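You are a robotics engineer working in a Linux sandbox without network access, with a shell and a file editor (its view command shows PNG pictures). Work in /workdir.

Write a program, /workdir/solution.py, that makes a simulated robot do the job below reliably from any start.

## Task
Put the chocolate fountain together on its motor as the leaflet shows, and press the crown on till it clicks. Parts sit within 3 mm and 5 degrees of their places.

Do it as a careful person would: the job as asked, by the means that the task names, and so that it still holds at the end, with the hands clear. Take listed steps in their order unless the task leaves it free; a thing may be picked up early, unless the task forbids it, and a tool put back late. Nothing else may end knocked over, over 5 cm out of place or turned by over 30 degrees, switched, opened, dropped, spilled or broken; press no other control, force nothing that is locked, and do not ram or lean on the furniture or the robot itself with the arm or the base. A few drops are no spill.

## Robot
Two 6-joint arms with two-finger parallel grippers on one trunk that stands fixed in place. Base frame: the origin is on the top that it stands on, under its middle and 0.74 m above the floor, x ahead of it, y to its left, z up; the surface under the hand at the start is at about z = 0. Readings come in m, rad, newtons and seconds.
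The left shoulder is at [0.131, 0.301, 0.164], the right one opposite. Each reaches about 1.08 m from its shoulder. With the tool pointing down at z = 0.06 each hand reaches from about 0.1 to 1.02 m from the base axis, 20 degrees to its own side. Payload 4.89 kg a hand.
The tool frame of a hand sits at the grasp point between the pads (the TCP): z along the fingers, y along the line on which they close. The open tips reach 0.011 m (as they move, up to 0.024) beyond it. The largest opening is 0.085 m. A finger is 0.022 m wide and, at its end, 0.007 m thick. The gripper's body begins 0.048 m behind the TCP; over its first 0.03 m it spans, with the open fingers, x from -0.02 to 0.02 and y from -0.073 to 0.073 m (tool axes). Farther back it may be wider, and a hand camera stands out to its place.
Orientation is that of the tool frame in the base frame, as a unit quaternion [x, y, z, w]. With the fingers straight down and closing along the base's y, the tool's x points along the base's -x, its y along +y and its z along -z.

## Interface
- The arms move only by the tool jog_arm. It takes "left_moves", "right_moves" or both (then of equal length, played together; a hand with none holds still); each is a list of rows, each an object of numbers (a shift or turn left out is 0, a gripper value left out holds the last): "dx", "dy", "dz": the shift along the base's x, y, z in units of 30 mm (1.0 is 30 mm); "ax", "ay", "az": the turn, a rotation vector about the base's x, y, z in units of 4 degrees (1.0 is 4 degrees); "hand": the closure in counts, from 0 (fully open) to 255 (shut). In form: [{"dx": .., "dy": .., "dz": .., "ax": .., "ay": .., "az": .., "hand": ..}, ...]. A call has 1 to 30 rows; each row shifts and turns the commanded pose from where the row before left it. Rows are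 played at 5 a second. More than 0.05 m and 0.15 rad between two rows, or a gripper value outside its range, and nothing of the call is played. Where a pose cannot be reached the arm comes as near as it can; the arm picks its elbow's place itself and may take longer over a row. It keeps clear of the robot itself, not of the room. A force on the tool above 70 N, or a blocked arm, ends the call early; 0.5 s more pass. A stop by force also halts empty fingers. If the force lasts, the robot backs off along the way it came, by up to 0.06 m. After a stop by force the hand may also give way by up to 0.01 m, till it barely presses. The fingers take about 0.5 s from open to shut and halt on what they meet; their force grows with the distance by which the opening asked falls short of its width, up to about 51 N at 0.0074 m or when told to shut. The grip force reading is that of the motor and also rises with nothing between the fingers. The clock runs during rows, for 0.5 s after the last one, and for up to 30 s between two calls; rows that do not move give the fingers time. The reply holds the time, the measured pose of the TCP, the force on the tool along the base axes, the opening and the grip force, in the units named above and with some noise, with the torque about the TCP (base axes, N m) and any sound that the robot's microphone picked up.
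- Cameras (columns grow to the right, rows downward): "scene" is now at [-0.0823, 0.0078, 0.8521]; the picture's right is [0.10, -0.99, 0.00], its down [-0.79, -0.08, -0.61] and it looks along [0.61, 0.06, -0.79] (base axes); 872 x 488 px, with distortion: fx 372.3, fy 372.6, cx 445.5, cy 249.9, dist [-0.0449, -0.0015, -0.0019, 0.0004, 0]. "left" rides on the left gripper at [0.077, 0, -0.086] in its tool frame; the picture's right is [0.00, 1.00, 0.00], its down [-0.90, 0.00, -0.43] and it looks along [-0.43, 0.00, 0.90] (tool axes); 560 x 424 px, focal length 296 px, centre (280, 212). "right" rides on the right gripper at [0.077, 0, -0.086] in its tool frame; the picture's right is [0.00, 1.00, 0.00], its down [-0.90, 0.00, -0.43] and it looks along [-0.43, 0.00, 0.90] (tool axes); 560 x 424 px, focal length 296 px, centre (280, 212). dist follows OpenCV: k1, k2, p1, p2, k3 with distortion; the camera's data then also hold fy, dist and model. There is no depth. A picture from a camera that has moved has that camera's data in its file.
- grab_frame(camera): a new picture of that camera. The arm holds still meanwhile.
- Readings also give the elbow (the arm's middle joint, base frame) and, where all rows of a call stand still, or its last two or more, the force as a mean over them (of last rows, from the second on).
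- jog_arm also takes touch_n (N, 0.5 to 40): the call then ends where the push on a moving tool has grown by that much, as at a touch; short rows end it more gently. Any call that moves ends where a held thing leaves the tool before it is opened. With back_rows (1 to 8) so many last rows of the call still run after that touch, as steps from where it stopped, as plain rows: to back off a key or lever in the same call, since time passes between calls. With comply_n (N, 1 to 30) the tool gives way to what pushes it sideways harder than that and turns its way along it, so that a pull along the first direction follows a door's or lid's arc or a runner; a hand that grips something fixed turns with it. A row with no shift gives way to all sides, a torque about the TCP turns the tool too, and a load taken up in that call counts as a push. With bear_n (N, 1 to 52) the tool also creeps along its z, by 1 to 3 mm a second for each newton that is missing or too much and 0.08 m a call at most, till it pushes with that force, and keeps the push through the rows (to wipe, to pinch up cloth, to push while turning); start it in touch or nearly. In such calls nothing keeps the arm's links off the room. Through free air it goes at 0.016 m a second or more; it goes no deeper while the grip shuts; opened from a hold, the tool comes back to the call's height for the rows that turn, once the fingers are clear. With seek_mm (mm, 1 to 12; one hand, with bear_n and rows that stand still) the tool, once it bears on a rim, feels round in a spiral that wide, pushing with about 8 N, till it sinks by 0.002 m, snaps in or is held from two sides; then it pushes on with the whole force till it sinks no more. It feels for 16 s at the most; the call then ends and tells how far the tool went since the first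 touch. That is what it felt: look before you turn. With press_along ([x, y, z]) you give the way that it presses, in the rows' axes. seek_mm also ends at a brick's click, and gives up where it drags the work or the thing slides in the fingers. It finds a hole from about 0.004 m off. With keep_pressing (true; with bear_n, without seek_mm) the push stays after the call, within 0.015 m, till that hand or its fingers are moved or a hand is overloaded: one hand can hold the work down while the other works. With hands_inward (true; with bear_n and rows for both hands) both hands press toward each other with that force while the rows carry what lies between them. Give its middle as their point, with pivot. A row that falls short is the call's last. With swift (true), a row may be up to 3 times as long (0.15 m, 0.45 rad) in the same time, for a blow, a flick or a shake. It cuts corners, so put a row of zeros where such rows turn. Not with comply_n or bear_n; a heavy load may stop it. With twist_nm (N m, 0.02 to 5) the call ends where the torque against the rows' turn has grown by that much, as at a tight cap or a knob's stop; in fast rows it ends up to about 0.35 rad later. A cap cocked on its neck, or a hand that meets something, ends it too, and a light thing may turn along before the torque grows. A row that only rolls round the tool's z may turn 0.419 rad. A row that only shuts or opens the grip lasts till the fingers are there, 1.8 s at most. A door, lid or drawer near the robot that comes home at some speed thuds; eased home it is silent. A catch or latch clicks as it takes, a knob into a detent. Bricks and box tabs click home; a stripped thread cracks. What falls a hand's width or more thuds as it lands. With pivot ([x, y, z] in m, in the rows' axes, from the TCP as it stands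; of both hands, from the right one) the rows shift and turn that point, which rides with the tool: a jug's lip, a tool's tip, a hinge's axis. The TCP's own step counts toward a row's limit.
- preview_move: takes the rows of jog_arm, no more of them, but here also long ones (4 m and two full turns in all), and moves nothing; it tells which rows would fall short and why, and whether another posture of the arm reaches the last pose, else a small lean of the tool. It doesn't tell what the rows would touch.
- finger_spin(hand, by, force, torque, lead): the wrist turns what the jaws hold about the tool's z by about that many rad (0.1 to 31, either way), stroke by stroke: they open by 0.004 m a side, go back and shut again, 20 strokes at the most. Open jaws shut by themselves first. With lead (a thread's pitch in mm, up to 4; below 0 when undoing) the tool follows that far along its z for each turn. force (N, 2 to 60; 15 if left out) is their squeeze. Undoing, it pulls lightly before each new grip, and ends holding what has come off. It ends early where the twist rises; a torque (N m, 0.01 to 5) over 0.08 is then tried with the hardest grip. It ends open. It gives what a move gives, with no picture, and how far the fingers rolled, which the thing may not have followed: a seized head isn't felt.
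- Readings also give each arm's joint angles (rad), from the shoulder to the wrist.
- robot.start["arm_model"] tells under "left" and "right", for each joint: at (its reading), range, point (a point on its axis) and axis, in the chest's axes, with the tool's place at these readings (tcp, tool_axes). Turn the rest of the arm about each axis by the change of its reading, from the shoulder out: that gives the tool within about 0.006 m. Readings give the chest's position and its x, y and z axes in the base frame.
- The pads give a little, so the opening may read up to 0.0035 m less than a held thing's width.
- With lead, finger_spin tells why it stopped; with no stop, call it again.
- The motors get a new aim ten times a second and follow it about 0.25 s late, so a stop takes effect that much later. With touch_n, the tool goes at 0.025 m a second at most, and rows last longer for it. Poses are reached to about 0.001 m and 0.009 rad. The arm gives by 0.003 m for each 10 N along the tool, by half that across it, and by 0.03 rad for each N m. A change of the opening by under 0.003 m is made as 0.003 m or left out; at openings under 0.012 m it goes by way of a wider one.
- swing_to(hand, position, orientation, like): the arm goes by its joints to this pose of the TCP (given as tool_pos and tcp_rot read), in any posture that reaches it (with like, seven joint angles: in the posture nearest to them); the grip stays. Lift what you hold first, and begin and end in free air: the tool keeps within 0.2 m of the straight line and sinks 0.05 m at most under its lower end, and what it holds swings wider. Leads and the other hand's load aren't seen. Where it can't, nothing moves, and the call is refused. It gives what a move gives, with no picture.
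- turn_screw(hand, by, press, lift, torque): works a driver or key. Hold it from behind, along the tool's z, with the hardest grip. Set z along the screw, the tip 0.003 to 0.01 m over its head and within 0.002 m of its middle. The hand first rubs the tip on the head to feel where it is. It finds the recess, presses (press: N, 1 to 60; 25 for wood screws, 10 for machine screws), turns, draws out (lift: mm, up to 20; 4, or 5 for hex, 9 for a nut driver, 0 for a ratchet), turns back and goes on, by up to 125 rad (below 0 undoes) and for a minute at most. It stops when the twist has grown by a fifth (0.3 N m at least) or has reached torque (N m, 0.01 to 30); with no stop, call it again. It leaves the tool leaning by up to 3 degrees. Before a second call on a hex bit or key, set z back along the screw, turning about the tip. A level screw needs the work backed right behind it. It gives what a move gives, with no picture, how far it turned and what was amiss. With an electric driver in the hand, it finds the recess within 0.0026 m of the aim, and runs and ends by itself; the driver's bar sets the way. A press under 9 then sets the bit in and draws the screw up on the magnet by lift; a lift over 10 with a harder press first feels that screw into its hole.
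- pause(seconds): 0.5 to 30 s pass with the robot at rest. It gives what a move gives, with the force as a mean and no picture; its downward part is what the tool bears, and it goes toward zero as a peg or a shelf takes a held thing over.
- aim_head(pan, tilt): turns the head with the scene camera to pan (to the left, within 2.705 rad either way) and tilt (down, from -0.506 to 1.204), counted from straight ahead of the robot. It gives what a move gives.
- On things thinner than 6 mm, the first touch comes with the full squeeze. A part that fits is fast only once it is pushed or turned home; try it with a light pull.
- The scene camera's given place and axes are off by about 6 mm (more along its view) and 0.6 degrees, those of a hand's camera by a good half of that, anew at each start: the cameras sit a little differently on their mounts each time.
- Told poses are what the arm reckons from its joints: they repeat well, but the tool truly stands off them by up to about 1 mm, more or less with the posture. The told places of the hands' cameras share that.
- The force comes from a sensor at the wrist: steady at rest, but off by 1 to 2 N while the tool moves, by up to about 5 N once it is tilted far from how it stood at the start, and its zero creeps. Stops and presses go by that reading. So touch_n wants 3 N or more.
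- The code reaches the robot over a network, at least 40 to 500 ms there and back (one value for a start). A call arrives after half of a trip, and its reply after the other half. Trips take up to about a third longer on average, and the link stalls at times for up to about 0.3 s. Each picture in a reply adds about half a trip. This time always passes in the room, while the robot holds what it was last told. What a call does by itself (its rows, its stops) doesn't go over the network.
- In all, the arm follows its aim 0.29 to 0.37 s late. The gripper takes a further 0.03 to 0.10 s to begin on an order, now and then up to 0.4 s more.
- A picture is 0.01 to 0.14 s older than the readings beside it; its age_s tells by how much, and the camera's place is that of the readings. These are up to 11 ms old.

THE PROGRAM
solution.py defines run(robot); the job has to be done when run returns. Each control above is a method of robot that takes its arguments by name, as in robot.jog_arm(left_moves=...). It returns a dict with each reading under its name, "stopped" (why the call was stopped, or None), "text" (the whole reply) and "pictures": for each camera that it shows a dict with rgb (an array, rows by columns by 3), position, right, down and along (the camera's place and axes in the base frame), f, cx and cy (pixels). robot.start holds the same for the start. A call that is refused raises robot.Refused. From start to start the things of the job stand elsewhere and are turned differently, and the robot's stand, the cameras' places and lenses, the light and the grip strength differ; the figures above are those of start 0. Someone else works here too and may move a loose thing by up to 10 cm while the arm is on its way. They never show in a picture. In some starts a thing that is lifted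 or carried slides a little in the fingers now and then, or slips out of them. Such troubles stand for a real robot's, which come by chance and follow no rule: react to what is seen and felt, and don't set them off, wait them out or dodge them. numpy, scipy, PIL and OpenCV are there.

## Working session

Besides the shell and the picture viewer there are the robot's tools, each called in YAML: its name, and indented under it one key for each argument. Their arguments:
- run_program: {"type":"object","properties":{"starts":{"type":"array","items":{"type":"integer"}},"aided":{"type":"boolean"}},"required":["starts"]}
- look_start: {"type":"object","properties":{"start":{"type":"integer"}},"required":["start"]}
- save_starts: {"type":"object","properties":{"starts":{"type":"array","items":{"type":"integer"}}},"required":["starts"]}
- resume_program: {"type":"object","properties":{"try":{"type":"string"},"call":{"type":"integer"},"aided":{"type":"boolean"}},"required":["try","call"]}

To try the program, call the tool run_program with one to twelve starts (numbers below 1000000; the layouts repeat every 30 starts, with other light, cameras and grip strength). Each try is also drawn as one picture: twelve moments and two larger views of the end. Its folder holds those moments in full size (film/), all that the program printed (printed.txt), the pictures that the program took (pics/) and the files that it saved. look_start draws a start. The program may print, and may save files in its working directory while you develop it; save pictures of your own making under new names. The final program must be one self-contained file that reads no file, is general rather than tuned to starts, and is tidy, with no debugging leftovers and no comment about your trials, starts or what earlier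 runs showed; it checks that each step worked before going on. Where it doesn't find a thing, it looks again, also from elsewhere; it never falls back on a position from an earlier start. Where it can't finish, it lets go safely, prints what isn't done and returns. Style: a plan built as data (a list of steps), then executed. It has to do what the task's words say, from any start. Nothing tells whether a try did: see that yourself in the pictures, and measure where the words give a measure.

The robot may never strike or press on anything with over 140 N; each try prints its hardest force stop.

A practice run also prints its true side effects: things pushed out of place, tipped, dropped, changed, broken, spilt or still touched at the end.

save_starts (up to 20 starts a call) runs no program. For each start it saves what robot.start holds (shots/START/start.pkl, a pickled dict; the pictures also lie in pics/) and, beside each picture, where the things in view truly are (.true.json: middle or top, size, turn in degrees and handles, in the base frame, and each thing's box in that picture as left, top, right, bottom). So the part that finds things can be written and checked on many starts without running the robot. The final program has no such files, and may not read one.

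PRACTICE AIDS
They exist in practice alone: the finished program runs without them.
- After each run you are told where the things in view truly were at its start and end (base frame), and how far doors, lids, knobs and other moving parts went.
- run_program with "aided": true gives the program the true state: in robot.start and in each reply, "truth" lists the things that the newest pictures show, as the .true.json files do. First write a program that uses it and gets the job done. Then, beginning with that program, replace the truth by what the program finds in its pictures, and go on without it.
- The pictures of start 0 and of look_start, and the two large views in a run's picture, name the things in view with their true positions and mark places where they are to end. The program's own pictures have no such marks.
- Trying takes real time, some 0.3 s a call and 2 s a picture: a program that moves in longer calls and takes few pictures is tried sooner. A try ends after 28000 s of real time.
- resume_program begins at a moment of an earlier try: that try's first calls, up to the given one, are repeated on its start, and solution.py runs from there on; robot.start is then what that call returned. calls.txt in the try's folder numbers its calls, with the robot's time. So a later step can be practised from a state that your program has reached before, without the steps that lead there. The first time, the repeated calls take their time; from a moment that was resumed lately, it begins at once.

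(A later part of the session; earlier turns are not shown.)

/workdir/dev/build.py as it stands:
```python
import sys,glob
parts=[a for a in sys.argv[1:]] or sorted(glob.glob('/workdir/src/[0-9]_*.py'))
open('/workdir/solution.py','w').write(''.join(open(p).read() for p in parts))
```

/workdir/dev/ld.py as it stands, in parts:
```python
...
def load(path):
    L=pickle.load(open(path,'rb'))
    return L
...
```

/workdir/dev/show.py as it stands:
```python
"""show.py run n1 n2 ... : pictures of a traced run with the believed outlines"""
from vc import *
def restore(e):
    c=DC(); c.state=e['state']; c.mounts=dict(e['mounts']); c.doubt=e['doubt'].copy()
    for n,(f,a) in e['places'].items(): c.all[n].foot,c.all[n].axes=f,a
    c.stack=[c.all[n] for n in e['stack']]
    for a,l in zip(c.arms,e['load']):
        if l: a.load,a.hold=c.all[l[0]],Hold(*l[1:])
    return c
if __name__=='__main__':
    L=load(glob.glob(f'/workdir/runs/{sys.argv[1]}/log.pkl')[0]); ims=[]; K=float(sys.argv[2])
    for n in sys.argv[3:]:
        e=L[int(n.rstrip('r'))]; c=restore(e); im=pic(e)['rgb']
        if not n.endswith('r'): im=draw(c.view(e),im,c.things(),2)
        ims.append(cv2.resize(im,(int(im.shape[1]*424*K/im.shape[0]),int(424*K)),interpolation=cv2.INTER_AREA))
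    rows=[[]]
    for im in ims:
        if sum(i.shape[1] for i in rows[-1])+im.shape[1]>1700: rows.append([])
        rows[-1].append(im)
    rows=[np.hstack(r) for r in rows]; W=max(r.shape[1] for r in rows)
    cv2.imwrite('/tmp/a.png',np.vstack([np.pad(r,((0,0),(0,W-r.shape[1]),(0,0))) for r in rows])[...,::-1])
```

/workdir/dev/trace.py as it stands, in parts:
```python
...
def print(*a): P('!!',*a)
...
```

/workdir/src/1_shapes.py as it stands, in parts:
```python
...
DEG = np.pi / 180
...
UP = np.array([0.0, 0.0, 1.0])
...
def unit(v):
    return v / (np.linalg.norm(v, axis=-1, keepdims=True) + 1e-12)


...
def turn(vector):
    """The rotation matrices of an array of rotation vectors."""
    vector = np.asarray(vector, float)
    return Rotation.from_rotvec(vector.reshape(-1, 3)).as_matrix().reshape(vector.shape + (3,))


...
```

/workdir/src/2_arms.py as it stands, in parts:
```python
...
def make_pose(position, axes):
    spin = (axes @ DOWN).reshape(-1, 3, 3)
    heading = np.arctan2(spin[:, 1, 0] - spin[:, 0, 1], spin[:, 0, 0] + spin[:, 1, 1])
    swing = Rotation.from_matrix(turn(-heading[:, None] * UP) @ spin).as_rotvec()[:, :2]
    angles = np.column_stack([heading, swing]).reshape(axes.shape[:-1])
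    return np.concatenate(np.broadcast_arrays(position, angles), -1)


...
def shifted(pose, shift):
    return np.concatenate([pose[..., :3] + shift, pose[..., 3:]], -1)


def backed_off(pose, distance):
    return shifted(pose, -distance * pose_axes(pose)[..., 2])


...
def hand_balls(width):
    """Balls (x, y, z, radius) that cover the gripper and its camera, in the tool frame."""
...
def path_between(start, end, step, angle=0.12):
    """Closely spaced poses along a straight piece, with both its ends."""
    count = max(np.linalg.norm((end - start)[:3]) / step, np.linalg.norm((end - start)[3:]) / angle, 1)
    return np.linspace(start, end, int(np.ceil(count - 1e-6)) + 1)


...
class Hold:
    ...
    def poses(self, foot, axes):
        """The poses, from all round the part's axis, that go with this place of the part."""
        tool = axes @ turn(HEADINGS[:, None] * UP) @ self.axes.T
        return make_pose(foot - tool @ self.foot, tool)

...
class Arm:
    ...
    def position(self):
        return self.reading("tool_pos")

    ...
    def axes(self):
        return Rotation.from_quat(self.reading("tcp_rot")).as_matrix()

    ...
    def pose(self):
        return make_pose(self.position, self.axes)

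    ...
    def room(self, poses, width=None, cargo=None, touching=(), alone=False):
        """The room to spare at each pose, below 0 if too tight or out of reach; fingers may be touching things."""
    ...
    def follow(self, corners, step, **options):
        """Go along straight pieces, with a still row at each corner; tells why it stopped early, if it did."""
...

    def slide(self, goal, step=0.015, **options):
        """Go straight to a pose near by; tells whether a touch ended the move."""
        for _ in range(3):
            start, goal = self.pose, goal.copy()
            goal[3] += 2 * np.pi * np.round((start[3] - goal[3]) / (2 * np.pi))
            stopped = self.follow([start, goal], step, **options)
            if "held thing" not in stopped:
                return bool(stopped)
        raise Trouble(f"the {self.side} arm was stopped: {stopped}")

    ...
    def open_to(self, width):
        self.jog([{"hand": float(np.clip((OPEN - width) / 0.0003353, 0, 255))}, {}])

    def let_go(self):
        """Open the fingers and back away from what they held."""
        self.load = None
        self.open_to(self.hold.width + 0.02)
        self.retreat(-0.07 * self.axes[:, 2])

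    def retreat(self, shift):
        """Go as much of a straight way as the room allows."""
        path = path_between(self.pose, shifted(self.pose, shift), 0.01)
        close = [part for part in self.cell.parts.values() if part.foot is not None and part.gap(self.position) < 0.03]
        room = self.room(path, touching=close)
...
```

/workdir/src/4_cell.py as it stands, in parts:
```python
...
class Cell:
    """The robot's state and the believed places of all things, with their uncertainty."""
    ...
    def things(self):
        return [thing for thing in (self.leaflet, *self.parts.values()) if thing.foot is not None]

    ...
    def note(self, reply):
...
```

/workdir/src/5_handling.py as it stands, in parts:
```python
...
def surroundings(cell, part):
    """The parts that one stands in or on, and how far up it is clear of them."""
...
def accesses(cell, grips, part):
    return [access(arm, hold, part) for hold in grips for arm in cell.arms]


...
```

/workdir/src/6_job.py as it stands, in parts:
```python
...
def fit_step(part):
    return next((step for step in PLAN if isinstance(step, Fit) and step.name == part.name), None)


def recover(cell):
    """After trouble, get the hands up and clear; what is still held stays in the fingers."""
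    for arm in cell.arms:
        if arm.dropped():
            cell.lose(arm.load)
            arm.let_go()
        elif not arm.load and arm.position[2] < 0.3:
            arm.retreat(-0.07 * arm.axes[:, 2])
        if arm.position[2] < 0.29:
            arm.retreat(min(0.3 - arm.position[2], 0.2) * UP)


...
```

```bash
cd /workdir && for s in 68 102 104; do echo "#### $s"; sed -n '/INJECT/,$p' runs/018_start$s/trace.txt | grep -v "leaflet 0\.\|basin+" | cut -c1-140 | uniq -f1 | head -48; done
```

```text
#### 68
  120   INJECT tower 6 [ 694.6 -149.4   37.5]
  126 !! Trouble in the step 'put the tower on the basin': the tower slipped out of the fingers
  129 == find all things cpu 59
  152   fit v20 tower 0.48/624 err [0.1 0.8 0.1] tilt 94.4/95 0.48 0.38 0.23 0.23
  152 == put the tower on the basin cpu 75
  169   grasp left tower [-104.6   10.     4.4] axis [-24.5 -96.6  -7.6]
  177   fit v24 tower 0.55/284 err [ 0.6  1.2 -0.1] tilt 94.3/95 
  180   fit v25 tower 0.46/253 err [ 0.6  0.7 -0.2] tilt 94.2/95 
  182   fit v26 tower 0.44/213 err [ 0.4  0.4 -0.3] tilt 94.0/95 
  187   set_down left [ 745.2 -102.8   33.7] axis [-93.4 -35.   -7.9]
  198   fit v27 tower 0.60/179 err [0.3 0.6 1.1] tilt 92.8/94 0.61 0.60
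  204   touch [252.6 -84.6 -43.2] [-0.9  0.4  0.1]
  207 == find all things cpu 85
  240   fit v28 tower 0.48/745 err [ 0.3 -0.2 -0.4] tilt 89.8/89 0.49 0.48 0.41 0.33
  240 == put the tower on the basin cpu 102
  265   grasp left tower [-162.4  -10.8   37.4] axis [-93.3 -36.    0.3]
  269   fit v33 tower 0.68/403 err [ 1.1  0.8 -0.7] tilt 89.7/89 
  272   fit v34 tower 0.71/495 err [ 1.1  0.7 -0.7] tilt 89.7/89 
  274   fit v35 tower 0.70/508 err [ 0.7  0.6 -0.7] tilt 89.7/89 
  285   fit v36 tower 0.69/461 err [ 0.3 -0.2  0.2] tilt 0.7/0 0.69 0.69
  292   fit v38 tower 0.70/469 err [ 0.4  0.3 -0.1] tilt 0.4/1 0.70 0.69
  301   touch [-0.8  0.2  0.6] [ 0.4 -3.6  0.2]
  304   fit v39 tower+ 0.66/1190 err [0.  0.8 0.1] tilt 0.0/0 
  304   fit v39 tower 0.63/367 err [-0.1  0.5 -0. ] tilt 0.0/0 
  304 == put the auger on the tower cpu 106
  310   fit v41 tower+ 0.44/171 err [0.2 0.9 0.1] tilt 0.0/0 
  310   grasp left auger [-47.4  -0.1 -29.9] axis [  0.2   0.  100. ]
  313   fit v42 auger 0.50/253 err [-0.3  2.1  0.1] tilt 0.1/0 
  316   fit v43 auger 0.48/318 err [-0.2  2.4  0.2] tilt 0.1/0 
  318   fit v44 auger 0.52/371 err [-0.   2.2  0.3] tilt 0.2/0 
  323   INJECT auger 1 [ 619.  -327.4   63.4]
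  327 !! Trouble in the step 'put the auger on the tower': the auger slipped out of the fingers
  331 == find all things cpu 108
  385   fit v49 auger 0.45/531 err [0.5 1.  0.8] tilt 89.6/90 0.45 0.45 0.43 0.38
  385 == put the auger on the tower cpu 183
  385 !! Trouble in the step 'put the auger on the tower': the auger cannot be got at
  385 == put the auger on the tower cpu 184
  385 !! Trouble in the step 'put the auger on the tower': the auger cannot be got at
  385 == put the auger on the tower cpu 184
  385 !! Trouble in the step 'put the auger on the tower': the auger cannot be got at
  385 == put the auger on the tower cpu 185
  385 !! Trouble in the step 'put the auger on the tower': the auger cannot be got at
  385 == put the auger on the tower cpu 185
  385 !! Trouble in the step 'put the auger on the tower': the auger cannot be got at
  385 == put the auger on the tower cpu 186
  385 !! Trouble in the step 'put the auger on the tower': the auger cannot be got at
  385 == put the auger on the tower cpu 186
  385 !! Trouble in the step 'put the auger on the tower': the auger cannot be got at
#### 102
  118   INJECT tower 7 [626.2  69.1  37.9]
  122   heard thud
  124 !! Trouble in the step 'put the tower on the basin': the tower slipped out of the fingers
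  127 == find all things cpu 56
  181   fit v24 tower 0.40/572 err [ 0.  -0.9  0.1] tilt 94.3/95 0.40 0.40 0.36 0.34
  181 == put the tower on the basin cpu 153
  212   grasp left tower [53.2 10.   4.3] axis [59.2 80.3 -7.5]
  217   fit v28 tower 0.51/336 err [ 0.1  0.1 -0.2] tilt 94.4/95 
  220   fit v29 tower 0.48/403 err [ 0.2  0.1 -0.2] tilt 94.5/95 
  223   fit v30 tower 0.52/392 err [-0.   0.3 -0. ] tilt 94.5/95 
  226   set_down left [548.2  22.9  29.5] axis [87.8 47.9  0. ]
  237   fit v31 tower 0.49/358 err [ 0.2 -0.   0.6] tilt 90.0/90 0.50 0.49
  242   touch [ 20.9  99.4 -47.5] [-0.1 -0.4  1. ]
  245 == find all things cpu 163
  410 !! Trouble in the step 'find all things': not found: tower
  410 == find all things cpu 890
  610 !! Trouble in the step 'find all things': not found: tower
  610 !! Not done: find all things; put the tower on the basin; put the auger on the tower; put the large tier on the tower; put the medium 
  610 END cpu 1692 74 pictures
#### 104
  221   INJECT tower 2 [ 667.4 -175.    38.2]
  226 !! Trouble in the step 'put the tower on the basin': the tower slipped out of the fingers
  232 == find all things cpu 74
  264   fit v28 tower 0.58/1052 err [0.7 0.1 0. ] tilt 0.0/0 0.58 0.22 0.22 0.21
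  264 == put the tower on the basin cpu 91
  289   grasp left tower [-30.  -0. -25.] axis [  0.   0. 100.]
  294   fit v33 tower 0.67/391 err [-0.4  0.  -0. ] tilt 0.0/0 
  298   fit v34 tower 0.59/472 err [-0.  -0.   0.1] tilt 0.0/0 
  301   fit v35 tower 0.57/562 err [-0.   0.   0.1] tilt 0.0/0 
  310   STOP stopped in row 4 (left hand): the held thing left the tool; the commanded pose is now the measured o
  310 !! Trouble in the step 'put the tower on the basin': the tower slipped out of the fingers
  316 == find all things cpu 93
  343   fit v36 tower 0.59/1143 err [ 0.9 -0.   0. ] tilt 0.0/0 0.59 0.59 0.28 0.28
  343 == put the tower on the basin cpu 109
  366   grasp left tower [-30.   0. -25.] axis [ -0.   0. 100.]
  369   fit v41 tower 0.65/390 err [ 0.4 -0.2  0.1] tilt 0.0/0 
  372   fit v42 tower 0.60/469 err [ 0.2 -0.   0.1] tilt 0.0/0 
  376   fit v43 tower 0.57/566 err [ 0.2 -0.1  0.1] tilt 0.0/0 
  386   fit v44 tower 0.61/497 err [-0.5  0.3 -0.1] tilt 0.2/1 0.61 0.61
  396   fit v46 tower 0.58/498 err [ 0.4 -0.1  0.7] tilt 0.3/0 0.58 0.58
  409   touch [-0.   0.5  0.4] [ 0.  -1.   0.3]
  413   fit v47 tower+ 0.68/1286 err [-0.   0.5  0.2] tilt 0.0/0 
  413   fit v47 tower 0.63/361 err [0.  0.4 0.2] tilt 0.0/0 
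  413 == put the auger on the tower cpu 113
  422   grasp left auger [-27.9   0.  -44.9] axis [  0.1  -0.1 100. ]
  425   fit v50 auger 0.56/278 err [-2.5  2.2 -0. ] tilt 0.1/0 
  429   fit v51 auger 0.54/355 err [-2.5  2.1 -0. ] tilt 0.1/0 
  432   fit v52 auger 0.53/438 err [-2.1  1.9  0. ] tilt 0.2/0 
  438   INJECT auger 1 [ 622.  -312.1   64.2]
  444 !! Trouble in the step 'put the auger on the tower': the auger slipped out of the fingers
  448 == find all things cpu 115
  513   fit v57 auger 0.40/353 err [-0.7  0.9  0.2] tilt 89.9/90 0.40 0.37 0.33 0.32
  513 == put the auger on the tower cpu 188
  513 !! Trouble in the step 'put the auger on the tower': the auger cannot be got at
  513 == put the auger on the tower cpu 188
  513 !! Trouble in the step 'put the auger on the tower': the auger cannot be got at
  513 == put the auger on the tower cpu 189
  513 !! Trouble in the step 'put the auger on the tower': the auger cannot be got at
  513 == put the auger on the tower cpu 189
  513 !! Trouble in the step 'put the auger on the tower': the auger cannot be got at
  513 == put the auger on the tower cpu 190
  513 !! Trouble in the step 'put the auger on the tower': the auger cannot be got at
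  513 == put the auger on the tower cpu 191
  513 !! Trouble in the step 'put the auger on the tower': the auger cannot be got at
  513 == put the auger on the tower cpu 191
  513 !! Trouble in the step 'put the auger on the tower': the auger cannot be got at
  513 == put the auger on the tower cpu 192
  513 !! Trouble in the step 'put the auger on the tower': the auger cannot be got at
```

```bash
cd /workdir && for s in 88 101 103; do echo "#### $s"; sed -n '/INJECT/,$p' runs/018_start$s/trace.txt | grep -v "leaflet 0\.\|basin+\|tower+" | grep -E "INJECT|!!|heard|grasp|set_down|END|STOP|touch| 0\.[0-9][0-9] 0\.[0-9][0-9] 0" | cut -c1-140 | uniq -f1 | head -60; done
```

```text
#### 88
  129   INJECT tower 6 [ 522.1 -267.    36.7]
  134 !! Trouble in the step 'put the tower on the basin': the tower slipped out of the fingers
  166   fit v20 tower 0.66/1125 err [ 0.6 -1.1 -0. ] tilt 0.0/0 0.66 0.25 0.25 0.24
  188   grasp left tower [-40.  -0. -25.] axis [ -0.   0. 100.]
  204   STOP stopped in row 3 (left hand): the held thing left the tool; the commanded pose is now the measured o
  204 !! Trouble in the step 'put the tower on the basin': the tower slipped out of the fingers
  236   fit v28 tower 0.62/1143 err [ 1.2 -0.8 -0.1] tilt 0.0/0 0.62 0.62 0.62 0.62
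  259   grasp left tower [-40.   0. -25.] axis [ -0.   0. 100.]
  297   touch [0.3 0.7 0.4] [ 1.  -0.5  0.8]
  307   grasp left auger [-42.7  -0.1 -30. ] axis [  0.1   0.1 100. ]
  325   INJECT auger 6 [ 611.6 -270.7   63.9]
  330 !! Trouble in the step 'put the auger on the tower': the auger slipped out of the fingers
  371   fit v45 auger 0.47/900 err [ -2.1 -16.2   0.6] tilt 90.1/90 0.47 0.45 0.40 0.40
  386   grasp left auger [77.1  2.8 -0.1] axis [-22.4 -97.5  -0.1]
  403   set_down left [ 663.8 -206.8   17. ] axis [-80.1  59.8   0. ]
  419   touch [  63.9 -307.4  -59.1] [ 0.5 -0.7  1.2]
  452   fit v53 auger 0.57/876 err [ 0.5 -0.3  0.7] tilt 89.7/90 0.57 0.52 0.49 0.49
  469   grasp left auger [-37.   -2.8  -0.3] axis [ 79.8 -60.2   0.5]
  479 !! Trouble in the step 'put the auger on the tower': the auger is not where it was
  511   fit v59 auger 0.54/910 err [ 0.4 -1.1  0.1] tilt 89.9/90 0.54 0.49 0.48 0.48
  527   grasp left auger [-33.2   4.2  -0.1] axis [ 83.7 -54.8   0.1]
  544   set_down left [ 533.6 -176.8   17. ] axis [-41.6  90.9   0. ]
  561   touch [ -66.4 -276.6  -59.5] [ 0.1 -0.6  1.1]
  591   fit v67 auger 0.55/910 err [ 2.2 -4.2  1.4] tilt 89.4/90 0.58 0.55 0.48 0.47
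  609   grasp right auger [113.9  -1.9  44.3] axis [-41.6  90.9   1.1]
  663   touch [-0.1 -0.7 -2. ] [ 0.7 -0.5  3.3]
  676   grasp left large tier [90. -0. 60.] axis [ -0.   -0.1 100. ]
  723   touch [-0.1 -0.1 -0.3] [-1.2 -1.5  0.6]
  732   grasp left medium tier [70.  0. 60.] axis [  0.   -0.1 100. ]
  751   STOP stopped in row 13 (left hand): the held thing left the tool; the commanded pose is now the measured 
  751 !! Trouble in the step 'put the medium tier on the tower': the medium tier slipped out of the fingers
  778   fit v93 medium tier 0.71/704 err [ 2.1 -1.1  0. ] tilt 180.0/180 0.71 0.71 0.33 0.33
  786   grasp left medium tier [ 30. -45.  -0.] axis [   0.    0. -100.]
  800   set_down left [558.  327.8  47.1] axis [-66.3 -38.3  64.3]
  815   touch [ -42.   227.6 -103.4] [-1.  -1.8 -1.2]
  843   fit v101 medium tier 0.73/818 err [ 1.8 -0.3 -0. ] tilt 180.0/180 0.73 0.72 0.30 0.29
  851   grasp left medium tier [ 20. -45.  -0.] axis [   0.    0. -100.]
  865   set_down left [558.  327.8  47.1] axis [-66.3 -38.3  64.3]
  881   touch [-42.6 227.4 -99.2] [-0.5 -1.7 -2. ]
  908   fit v109 medium tier 0.71/819 err [ 2.1 -0.4 -0. ] tilt 180.0/180 0.71 0.71 0.36 0.32
  918   grasp left medium tier [ 20. -45.  -0.] axis [   0.   -0. -100.]
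  932   set_down left [558.  327.8  47.1] axis [-66.3 -38.3  64.3]
  948   touch [-42.2 227.7 -98.9] [-0.8 -1.5 -1.7]
  975   fit v117 medium tier 0.72/820 err [ 1.9 -0.5  0. ] tilt 180.0/180 0.72 0.72 0.31 0.30
  984   grasp left medium tier [ 20. -45.  -0.] axis [  -0.    0. -100.]
  998   set_down left [558.  327.8  47.1] axis [-66.3 -38.3  64.3]
 1014   touch [-42.3 226.7 -98.8] [-0.6 -1.7 -1.8]
 1042   fit v125 medium tier 0.71/822 err [ 1.8 -0.9  0. ] tilt 180.0/180 0.71 0.71 0.33 0.32
 1050   grasp left medium tier [ 20. -45.  -0.] axis [  -0.    0. -100.]
 1063   set_down left [552.9 332.8  47.1] axis [-38.3 -66.3  64.3]
 1080   touch [-47.3 232.3 -98.7] [-0.5 -1.5 -1.9]
 1108   fit v133 medium tier 0.71/819 err [ 1.8 -0.4  0. ] tilt 180.0/180 0.71 0.71 0.34 0.31
 1117   grasp left medium tier [ 20. -45.  -0.] axis [   0.    0. -100.]
 1131   set_down left [558.  327.8  47.1] axis [-66.3 -38.3  64.3]
 1147   touch [-42.5 226.7 -99. ] [-0.6 -1.2 -1.2]
 1174   fit v141 medium tier 0.72/819 err [ 1.9 -0.  -0. ] tilt 180.0/180 0.72 0.72 0.33 0.32
 1182   grasp left medium tier [ 20. -45.  -0.] axis [   0.    0. -100.]
 1196   set_down left [558.  327.8  47.1] axis [-66.3 -38.3  64.3]
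 1212   touch [-42.5 227.6 -99.4] [-0.6 -1.4 -1.8]
 1240   fit v149 medium tier 0.71/821 err [ 2.2 -0.8  0. ] tilt 180.0/180 0.71 0.71 0.32 0.26
#### 101
  119   INJECT tower 8 [ 684.2 -202.7   37.6]
  123   heard thud
  124 !! Trouble in the step 'put the tower on the basin': the tower slipped out of the fingers
  287   fit v28 tower 0.43/195 err [-710.2  891.1  747.5] tilt 94.8/95 0.43 0.31 0.30 0.29
  319   grasp left tower [ -5.5 -10.2  20. ] axis [-99.5   5.1  -8.3]
  321 !! Trouble in the step 'put the tower on the basin': the tower is not where it was
  496 !! Trouble in the step 'find all things': not found: tower
  704 !! Not done: find all things; put the tower on the basin; put the auger on the tower; put the large tier on the tower; put the medium 
  704 END cpu 2161 84 pictures
#### 103
  129   INJECT tower 7 [670.7  93.   37.4]
  133   heard thud
  135 !! Trouble in the step 'put the tower on the basin': the tower slipped out of the fingers
  158   fit v20 tower 0.63/1122 err [ 0.5 -1.4  0. ] tilt 0.0/0 0.63 0.63 0.29 0.26
  179   grasp left tower [-20.   0. -25.] axis [ -0.   0. 100.]
  212   touch [0.4 0.2 0. ] [-0.2 -1.2  0.4]
  224   grasp right auger [-37.7   0.1 -29.9] axis [  0.   -0.2 100. ]
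  238   INJECT auger 10 [ 626.6 -316.8   63.9]
  244 !! Trouble in the step 'put the auger on the tower': the auger slipped out of the fingers
  267   fit v37 auger 0.55/622 err [ 0.5 -0.7 -0. ] tilt 0.0/0 0.55 0.55 0.47 0.45
  284   grasp right auger [ 20.3  -0.  -30. ] axis [ -0.   0. 100.]
  322   touch [ 0.3  0.6 -0.2] [1.4 1.2 1. ]
  334   grasp left large tier [80. -0. 60.] axis [ -0.  -0. 100.]
  352   STOP stopped in row 4 (left hand): the held thing left the tool; the commanded pose is now the measured o
  352 !! Trouble in the step 'put the large tier on the tower': the large tier slipped out of the fingers
  380   fit v54 large tier 0.74/1141 err [ 0.8 -1.2  0. ] tilt 0.0/0 0.74 0.74 0.22 0.22
  392   grasp left large tier [100.  -0.  60.] axis [ -0.  -0. 100.]
  438   touch [ 0.4  0.6 -0.2] [5.  0.9 2.2]
  445   grasp left medium tier [20.  0. 60.] axis [ -0.1  -0.1 100. ]
  489   touch [-0.1  0.5 -0.2] [5.2 1.5 1.8]
  496   grasp left small tier [50. -0. 60.] axis [  0.   0. 100.]
  538   touch [-0.3  0.   0.4] [5.5 2.  1.5]
  550   grasp left crown [-0. -0. -0.] axis [ -0.   0. 100.]
  564   INJECT crown 7 [584.2 329.5  37.2]
  570 !! Trouble in the step 'put the crown on the tower': the crown slipped out of the fingers
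  594   fit v89 crown 0.75/525 err [ 1.1 -1.6 -0.1] tilt 0.0/0 0.75 0.75 0.75 0.75
  604   grasp left crown [20.  0. 20.] axis [  0.  -0. 100.]
  639   touch [ 0.8 -0.1 -1.1] [1.8 1.5 0.5]
  652   touch [ 0.  -0.2  5.7] [0.2 0.7 0.8]
  659   heard snap
  668 !! The fountain is together and its crown has clicked.
  668 END cpu 129 105 pictures
```

```bash
cd /workdir && sed -n '/ 778 /,/ 851 /p' runs/018_start88/trace.txt | cut -c1-150; cd dev; python show.py 018_start88 1 97 99 100r 100 101 108r
```

```text
  778   fit v93 medium tier 0.71/704 err [ 2.1 -1.1  0. ] tilt 180.0/180 0.71 0.71 0.33 0.33
  778 == put the medium tier on the tower cpu 181
  786   grasp left medium tier [ 30. -45.  -0.] axis [   0.    0. -100.]
  788   fit v97 medium tier 0.73/339 err [ 1.4 -0.5 -0.1] tilt 180.0/180 
  792   fit v98 medium tier 0.69/393 err [ 1.1 -0.6 -0.2] tilt 180.0/180 
  795   fit v99 medium tier 0.66/427 err [ 1.3 -0.6 -0.3] tilt 180.0/180 
  800   set_down left [558.  327.8  47.1] axis [-66.3 -38.3  64.3]
  808   fit v100 medium tier 0.67/333 err [ 2.4  0.1 -0.6] tilt 51.3/52 0.67 0.49
  815   touch [ -42.   227.6 -103.4] [-1.  -1.8 -1.2]
  819 == find all things cpu 185
  843   fit v101 medium tier 0.73/818 err [ 1.8 -0.3 -0. ] tilt 180.0/180 0.73 0.72 0.30 0.29
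  843 == put the medium tier on the tower cpu 191
  851   grasp left medium tier [ 20. -45.  -0.] axis [   0.    0. -100.]
```

View /tmp/a.png

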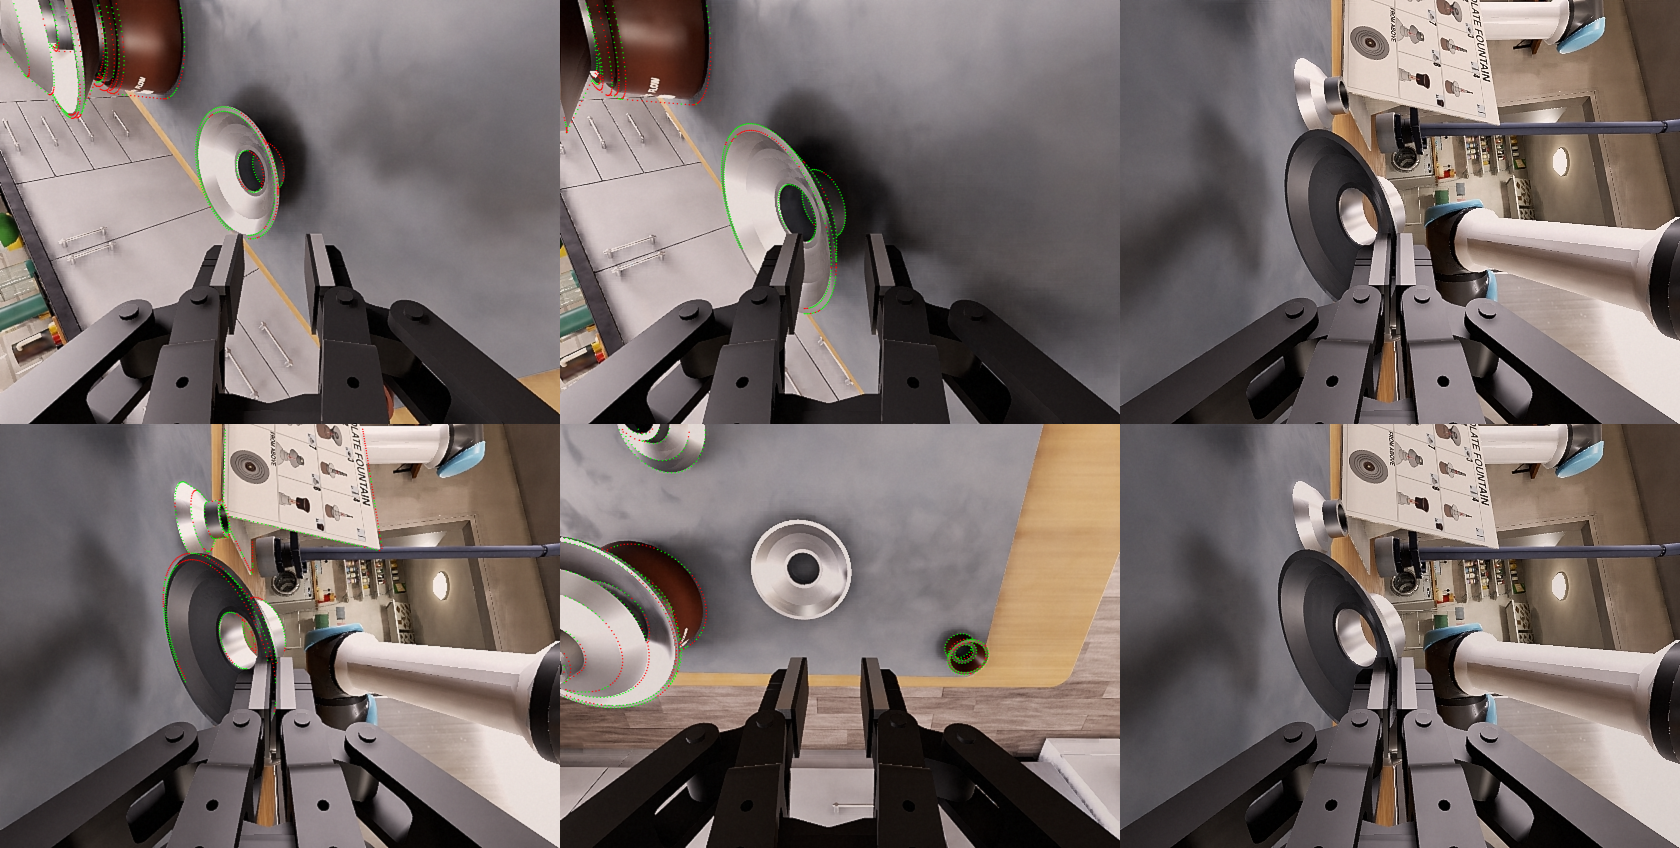

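```bash
cd /workdir && awk '$0 ~ /80[5-9]\.|81[0-9]\.|82[0-2]\./' runs/018_start88/calls.txt | cut -c1-260 | head -20
```

```text
322 808.5 s jog_arm
323 808.8 s grab_frame
324 810.6 s jog_arm
325 815.4 s jog_arm
326 817.0 s jog_arm
327 819.3 s jog_arm
```

```bash
cd /workdir && cat > dev/probe1.py <<'E'


def run(robot):
    cell=Cell(robot); arm=cell.arms[0]; ims=[]
    def shot(tag):
        r=cell.note(robot.grab_frame(camera='left')); a=r['pictures']['left']['rgb']; T=[t for t in r['truth'] if t['name'].startswith('medium')]
        r=robot.grab_frame(camera='scene'); b=r['pictures']['scene']['rgb']; T+=[t for t in r['truth'] if t['name'].startswith('medium')]
        print(tag,arm.position.round(3),arm.axes[:,2].round(2),round(arm.width,4),[(t['centre'],t['tilt']) for t in T[:1]])
        ims.append(np.vstack([cv2.resize(a,(420,318)),cv2.resize(b[100:259,130:340],(420,318))]))
    shot('touch'); arm.open_to(0.023); shot('open')
    for k in range(2):
        arm.slide(backed_off(arm.pose,0.015*(1+k)),0.01); shot('back')
    cv2.imwrite('probe.png',np.hstack(ims)[...,::-1])
E
python dev/build.py src/[0-9]_*.py dev/probe1.py
```

```text
(no output)
```

resume_program:
  try: "018_start88"
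  call: 325
  aided: true

```text
start 88: the program ran to its end; ended at 823 s after 11 calls; force stops 0; side effects: choc medium is still touched; picture: runs/019_start88/film.png
truly, at the start (base frame, m): fountain motor middle [0.599, 0.1, 0.042], turned 128.0 degrees; fountain basin middle [0.486, -0.125, 0.028], turned -92.0 degrees; fountain tower middle [0.52, -0.266, 0.083], turned 132.0 degrees; fountain auger middle [0.611, -0.271, 0.097], turned 89.0 degrees; large fountain tier middle [0.533, 0.461, 0.026], turned 174.0 degrees; medium fountain tier middle [0.636, 0.287, 0.026], turned 8.0 degrees; small fountain tier middle [0.425, 0.162, 0.026], turned 91.0 degrees; fountain crown middle [0.661, 0.484, 0.022], turned -20.0 degrees; fountain leaflet middle [0.192, -0.124, 0.133], turned 84.0 degrees; grey prep board middle [0.532, 0.09, 0.004], turned 89.0 degrees; auger stand middle [0.611, -0.271, 0.026], turned 89.0 degrees
truly, at the end (base frame, m): fountain motor middle [0.599, 0.1, 0.042], turned 128.0 degrees; fountain basin middle [0.599, 0.099, 0.084], turned -72.0 degrees; fountain tower middle [0.599, 0.1, 0.153], turned 171.0 degrees; fountain auger middle [0.598, 0.101, 0.163], turned -17.0 degrees; large fountain tier middle [0.599, 0.1, 0.133], turned 133.0 degrees; medium fountain tier middle [0.586, 0.347, 0.055], turned -179.0 degrees; small fountain tier middle [0.425, 0.162, 0.026], turned 91.0 degrees; fountain crown middle [0.661, 0.484, 0.022], turned -20.0 degrees; grey prep board middle [0.532, 0.09, 0.004], turned 89.0 degrees; fountain leaflet middle [0.192, -0.124, 0.133], turned 84.0 degrees; auger stand middle [0.611, -0.271, 0.026], turned 89.0 degrees
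touch [0.594 0.36  0.08 ] [-0.77 -0.64 -0.06] 0.0031 [([0.543, 0.32, 0.057], 46)]
open [0.593 0.36  0.08 ] [-0.77 -0.64 -0.06] 0.0229 [([0.55, 0.321, 0.054], 39)]
back [0.604 0.369 0.081] [-0.77 -0.64 -0.06] 0.0229 [([0.562, 0.329, 0.054], 40)]
back [0.627 0.388 0.082] [-0.77 -0.64 -0.06] 0.0229 [([0.586, 0.347, 0.055], 41)]
```

View /workdir/runs/019_start88/probe.png

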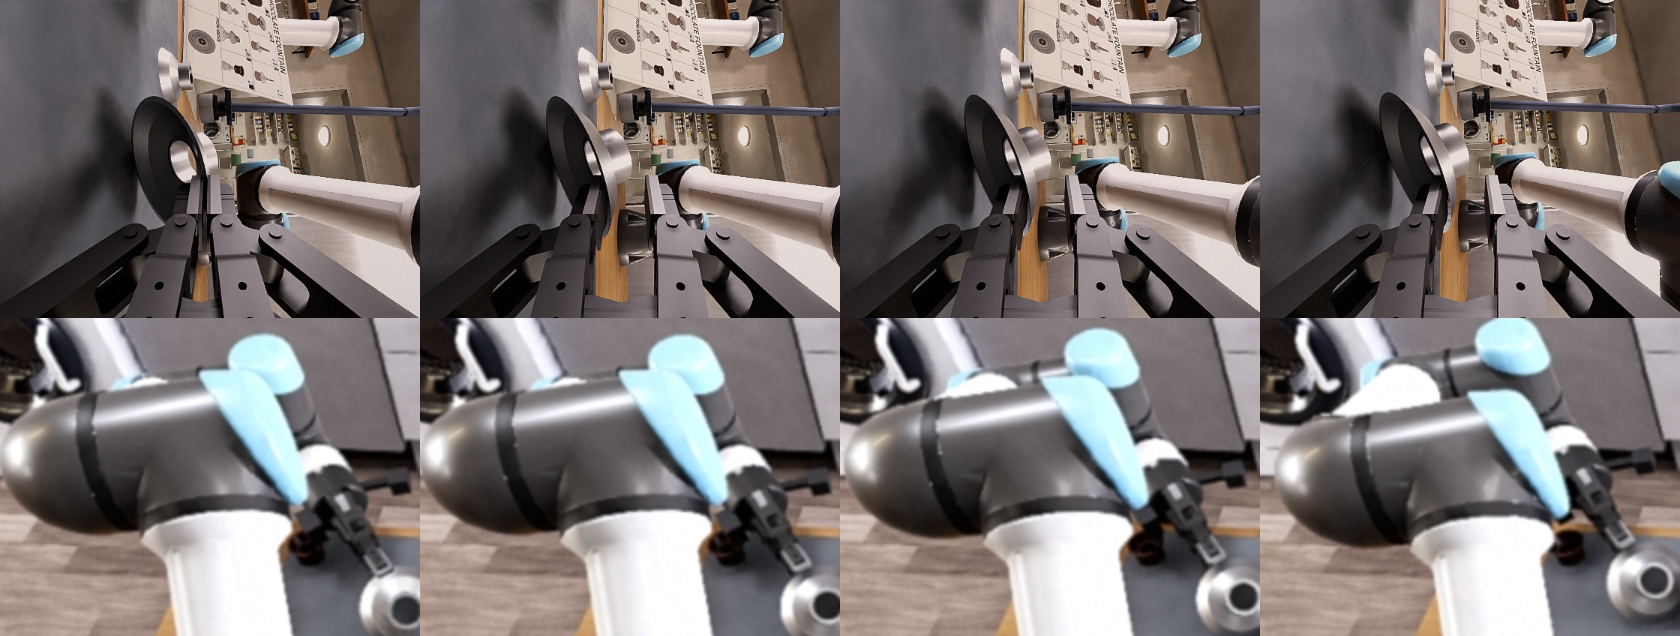

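```bash
ls /workdir/runs/019_start88
```

```text
calls.txt
film
film.png
pics
printed.txt
probe.png
solution.py
```

```bash
cd /workdir && python - <<'E'
def sub(f,a,b,n=1):
    s=open(f).read(); assert s.count(a)>=1,(f,a); assert n is None or s.count(a)==n,(f,a,s.count(a)); open(f,'w').write(s.replace(a,b))
sub('src/2_arms.py','''        """Open the fingers and back away from what they held."""
        self.load = None
        self.open_to(self.hold.width + 0.02)
        self.retreat(-0.07 * self.axes[:, 2])

    def retreat(self, shift):
        """Go as much of a straight way as the room allows."""
        path = path_between(self.pose, shifted(self.pose, shift), 0.01)
''','''        """Open the fingers and back away; if one of them is under the part, tip it first so that the part slides off."""
        self.load = None
        self.open_to(self.hold.width + 0.02)
        if abs(self.axes[2, 1]) > 0.7:
            tipped = turn(60 * DEG * unit(np.cross(UP, self.axes[:, 2]))) @ self.axes
            self.retreat(make_pose(self.position, tipped))
        self.retreat(backed_off(self.pose, 0.07))

    def retreat(self, goal):
        """Go as much of the straight way to a pose as the room allows."""
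        path = path_between(self.pose, self.unwound(goal), 0.01)
''')
sub('src/2_arms.py','''            start, goal = self.pose, goal.copy()
            goal[3] += 2 * np.pi * np.round((start[3] - goal[3]) / (2 * np.pi))
            stopped = self.follow([start, goal], step, **options)
''','''            stopped = self.follow([self.pose, self.unwound(goal)], step, **options)
''')
sub('src/2_arms.py','''    def slide(self, goal, step=0.015, **options):
''','''    def unwound(self, pose):
        """The same pose, with its heading within half a turn of the present one."""
        return pose + 2 * np.pi * np.round((self.pose[3] - pose[3]) / (2 * np.pi)) * np.eye(6)[3]

    def slide(self, goal, step=0.015, **options):
''')
sub('src/6_job.py','''            arm.retreat(-0.07 * arm.axes[:, 2])
''','''            arm.retreat(backed_off(arm.pose, 0.07))
''')
sub('src/6_job.py','''            arm.retreat(min(0.3 - arm.position[2], 0.2) * UP)
''','''            arm.retreat(shifted(arm.pose, min(0.3 - arm.position[2], 0.2) * UP))
''')
E
cat > dev/probe1.py <<'E'


def run(robot):
    cell=Cell(robot); arm=cell.arms[0]; ims=[]
    def shot(tag):
        r=cell.note(robot.grab_frame(camera='left')); a=r['pictures']['left']['rgb']; T=[t for t in r['truth'] if t['name'].startswith('medium')]
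        print(tag,arm.position.round(3),arm.axes[:,2].round(2),round(arm.width,4),[(t['centre'],t['tilt']) for t in T[:1]])
    arm.open_to(0.023); shot('open'); ax=unit(np.cross(UP, arm.axes[:, 2]))
    for k in range(4):
        arm.slide(make_pose(arm.position,turn(15*DEG*ax)@arm.axes),0.01); shot('tip')
    for k in range(3):
        arm.slide(backed_off(arm.pose,0.01*(1+k)),0.01); shot('back')
E
python dev/build.py src/[0-9]_*.py dev/probe1.py
```

```text
(no output)
```

resume_program:
  try: "018_start88"
  call: 325
  aided: true

```text
start 88: the program ran to its end; ended at 831 s after 16 calls; force stops 0; side effects: none; picture: runs/020_start88/film.png
truly, at the start (base frame, m): fountain motor middle [0.599, 0.1, 0.042], turned 128.0 degrees; fountain basin middle [0.486, -0.125, 0.028], turned -92.0 degrees; fountain tower middle [0.52, -0.266, 0.083], turned 132.0 degrees; fountain auger middle [0.611, -0.271, 0.097], turned 89.0 degrees; large fountain tier middle [0.533, 0.461, 0.026], turned 174.0 degrees; medium fountain tier middle [0.636, 0.287, 0.026], turned 8.0 degrees; small fountain tier middle [0.425, 0.162, 0.026], turned 91.0 degrees; fountain crown middle [0.661, 0.484, 0.022], turned -20.0 degrees; fountain leaflet middle [0.192, -0.124, 0.133], turned 84.0 degrees; grey prep board middle [0.532, 0.09, 0.004], turned 89.0 degrees; auger stand middle [0.611, -0.271, 0.026], turned 89.0 degrees
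truly, at the end (base frame, m): fountain motor middle [0.599, 0.1, 0.042], turned 128.0 degrees; fountain basin middle [0.599, 0.099, 0.084], turned -72.0 degrees; fountain tower middle [0.599, 0.1, 0.153], turned 171.0 degrees; fountain auger middle [0.598, 0.101, 0.163], turned -17.0 degrees; large fountain tier middle [0.599, 0.1, 0.133], turned 133.0 degrees; medium fountain tier middle [0.559, 0.328, 0.026], turned -177.0 degrees; small fountain tier middle [0.425, 0.162, 0.026], turned 91.0 degrees; fountain crown middle [0.661, 0.484, 0.022], turned -20.0 degrees; grey prep board middle [0.532, 0.09, 0.004], turned 89.0 degrees; fountain leaflet middle [0.192, -0.124, 0.133], turned 84.0 degrees; auger stand middle [0.611, -0.271, 0.026], turned 89.0 degrees
open [0.594 0.36  0.08 ] [-0.77 -0.64 -0.06] 0.0229 [([0.549, 0.321, 0.054], 39)]
tip [0.593 0.36  0.08 ] [-0.73 -0.6  -0.32] 0.0229 [([0.552, 0.323, 0.053], 38)]
tip [0.593 0.36  0.08 ] [-0.64 -0.53 -0.55] 0.0229 [([0.553, 0.324, 0.052], 36)]
tip [0.593 0.36  0.08 ] [-0.51 -0.42 -0.75] 0.0229 [([0.554, 0.325, 0.051], 33)]
tip [0.593 0.36  0.08 ] [-0.34 -0.28 -0.89] 0.0229 [([0.554, 0.325, 0.048], 29)]
back [0.596 0.363 0.089] [-0.34 -0.28 -0.89] 0.0229 [([0.559, 0.328, 0.026], 0)]
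back [0.603 0.368 0.106] [-0.34 -0.28 -0.89] 0.0229 [([0.559, 0.328, 0.026], 0)]
back [0.613 0.377 0.133] [-0.34 -0.28 -0.89] 0.0229 [([0.559, 0.328, 0.026], 0)]
```

```bash
cd /workdir/dev && cat t18.py
```

```text
from ksim import *
import collections
NAMES='bend- bend+ flex roll pan shoulder linkfloor handfloor trunk self'.split()
def staged(seed,name):
    r=Robot(seed,0); c=Cell(r)
    for n,t in r.true.items(): th=c.named(n); th.foot,th.axes,th.first_foot=t.foot,t.axes,t.foot
    for st in PLAN[1:]:
        if st.name==name: break
        p=st.place(c); t=r.true[st.name]; t.foot,t.axes=p.foot,p.axes; th=c.parts[st.name]; th.foot,th.axes=p.foot,p.axes; c.stack.append(th)
    return r,c,st
def why(arm,poses,hold,touching):
    got=[]; m=np.min
    def spy(a,*x,**k):
        if isinstance(a,list) and x==(0,): got.append(np.array(a))
        return m(a,*x,**k)
    np.min=spy
    try: arm.room(poses,hold.width+.02,touching=touching,alone=True)
    finally: np.min=m
    g=got[-1]; names=NAMES+[t.name for t in arm.cell.things()]; i,j=np.unravel_index(g.argmin(),g.shape); return f'{names[i]}@{j}'
if __name__=='__main__':
    name,mode=sys.argv[1:3]; res=collections.Counter()
    for seed in range(int(sys.argv[3])):
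        r,c,st=staged(seed,name); p=r.true[name]; u=r.rng.random()**1.5
        poses=[(a,h) for a,h,_ in lying(p,BOARD)] if mode=='lie' else [(DOWN,BOARD+p.height)] if mode=='down' else [(np.eye(3),BOARD)]
        r.scatter(name,p.foot*(1-u)+u*c.stack[0].foot,.08,poses); part=c.parts[name]; part.foot,part.axes=p.foot,p.axes
        takes=accesses(c,st.grips+st.spare_grips,part); best=max(takes,key=lambda a:a.room.max()); k=best.room.argmax()
        if best.room[k]>0: res['good']+=1; continue
        pose=best.poses[k]; close,lift=surroundings(c,part)
        way=[backed_off(pose,d) for d in(-.003,.04,.08)]+[backed_off(shifted(pose,lift*UP),d) for d in (0,.07)]
        w=why(best.arm,np.array(way),best.hold,[part,*close]); res['tight' if best.room[k]>TOO_TIGHT else 'bad']+=1
        print(seed,f'{best.room[k]*1e3:.0f}',(st.grips+st.spare_grips)[takes.index(best)//2] if 0 else '',w,part.point(part.height/2)[:2],part.axis[:2],pose[3:]/DEG)
    print(res)
```

```bash
cd /workdir/dev && cat > t22.py <<'E'
from show import *
NAMES='bend- bend+ flex roll pan shoulder linkfloor handfloor trunk self'.split()
def why(arm,poses,hold,touching):
    got=[]; m=np.min
    def spy(a,*x,**k):
        if isinstance(a,list) and x==(0,): got.append(np.array(a))
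        return m(a,*x,**k)
    np.min=spy
    try: arm.room(poses,hold.width+.02,touching=touching,alone=True)
    finally: np.min=m
    g=got[-1]; names=NAMES+[t.name for t in arm.cell.things()]; i,j=np.unravel_index(g.argmin(),g.shape); return f'{names[i]}@{j}'
for s in (68,104):
    L=load(f'/workdir/runs/018_start{s}/log.pkl'); e=L[-1]; c=restore(e); T=e['T']['fountain auger']; print(T)
    part=c.parts['auger']; st=fit_step(part)
    part.axes=turn(UP*T['yaw']*DEG)@turn([0,np.pi/2,0]); part.foot=np.array(T['centre'])-part.axis*.085
    for i,a in enumerate(accesses(c,st.spare_grips,part)):
        k=a.room.argmax(); pose=a.poses[k]; close,lift=surroundings(c,part)
        way=[backed_off(pose,d) for d in(-.003,.04,.08)]+[backed_off(shifted(pose,lift*UP),d) for d in (0,.07)]
        if a.arm.side=='right' and i//2%6<2: print(i//2,a.arm.side,f'{a.room[k]*1e3:.0f}',why(a.arm,np.array(way),a.hold,[part,*close]),pose[:3]*1e3,pose[3:]/DEG)
print(hand_balls(.032))
E
python t22.py; python show.py 018_start102 1 32 33 34 35 36 37
```

```text
{'name': 'fountain auger', 'centre': [0.718, -0.499, 0.009], 'size': [0.019, 0.019, 0.17], 'yaw': -30.0, 'tilt': 90, 'foot_top_z': [-0.003, 0.021]}
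0 right -14 shoulder@0 [ 782.95 -536.5    29.59] [150.  -0.  -0.]
1 right -14 shoulder@0 [ 782.95 -536.5    29.59] [-30.   0.   0.]
6 right -15 leaflet@4 [ 718.   -499.     29.45] [150.  -0.  -0.]
7 right -15 leaflet@4 [ 718.   -499.     29.45] [-30.   0.   0.]
12 right -17 leaflet@4 [ 668.64 -470.5    29.45] [150.  -0.  -0.]
13 right -17 leaflet@4 [ 668.64 -470.5    29.45] [-30.   0.   0.]
{'name': 'fountain auger', 'centre': [0.472, -0.531, 0.009], 'size': [0.019, 0.019, 0.17], 'yaw': 32.0, 'tilt': 90, 'foot_top_z': [-0.003, 0.021]}
0 right -28 leaflet@2 [ 533.71 -488.22   29.28] [-148.   10.   -0.]
1 right -28 leaflet@2 [ 533.71 -488.22   29.28] [ 32. -10.  -0.]
6 right -29 shoulder@0 [ 472.   -531.     29.45] [-148.   -0.   -0.]
7 right -29 shoulder@0 [ 468.29 -525.07   28.22] [ 32. -20.  -0.]
12 right -29 shoulder@0 [ 423.66 -561.21   29.45] [-148.   -0.   -0.]
13 right -29 shoulder@0 [ 423.66 -561.21   29.45] [32.  0.  0.]
[[ 0.01  0.02  0.02  0.01]
 [ 0.01 -0.02  0.02  0.01]
 [-0.01  0.02  0.02  0.01]
 [-0.01 -0.02  0.02  0.01]
 [ 0.    0.02  0.    0.01]
 [ 0.   -0.02  0.    0.01]
 [ 0.    0.03 -0.02  0.02]
 [ 0.   -0.03 -0.02  0.02]
 [ 0.    0.04 -0.06  0.02]
 [ 0.   -0.04 -0.06  0.02]
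 [ 0.    0.02 -0.07  0.03]
 [ 0.   -0.02 -0.07  0.03]
 [ 0.    0.   -0.11  0.04]
 [ 0.08  0.   -0.1   0.02]
 [ 0.06  0.   -0.12  0.02]
 [-0.04  0.   -0.1   0.02]]
```

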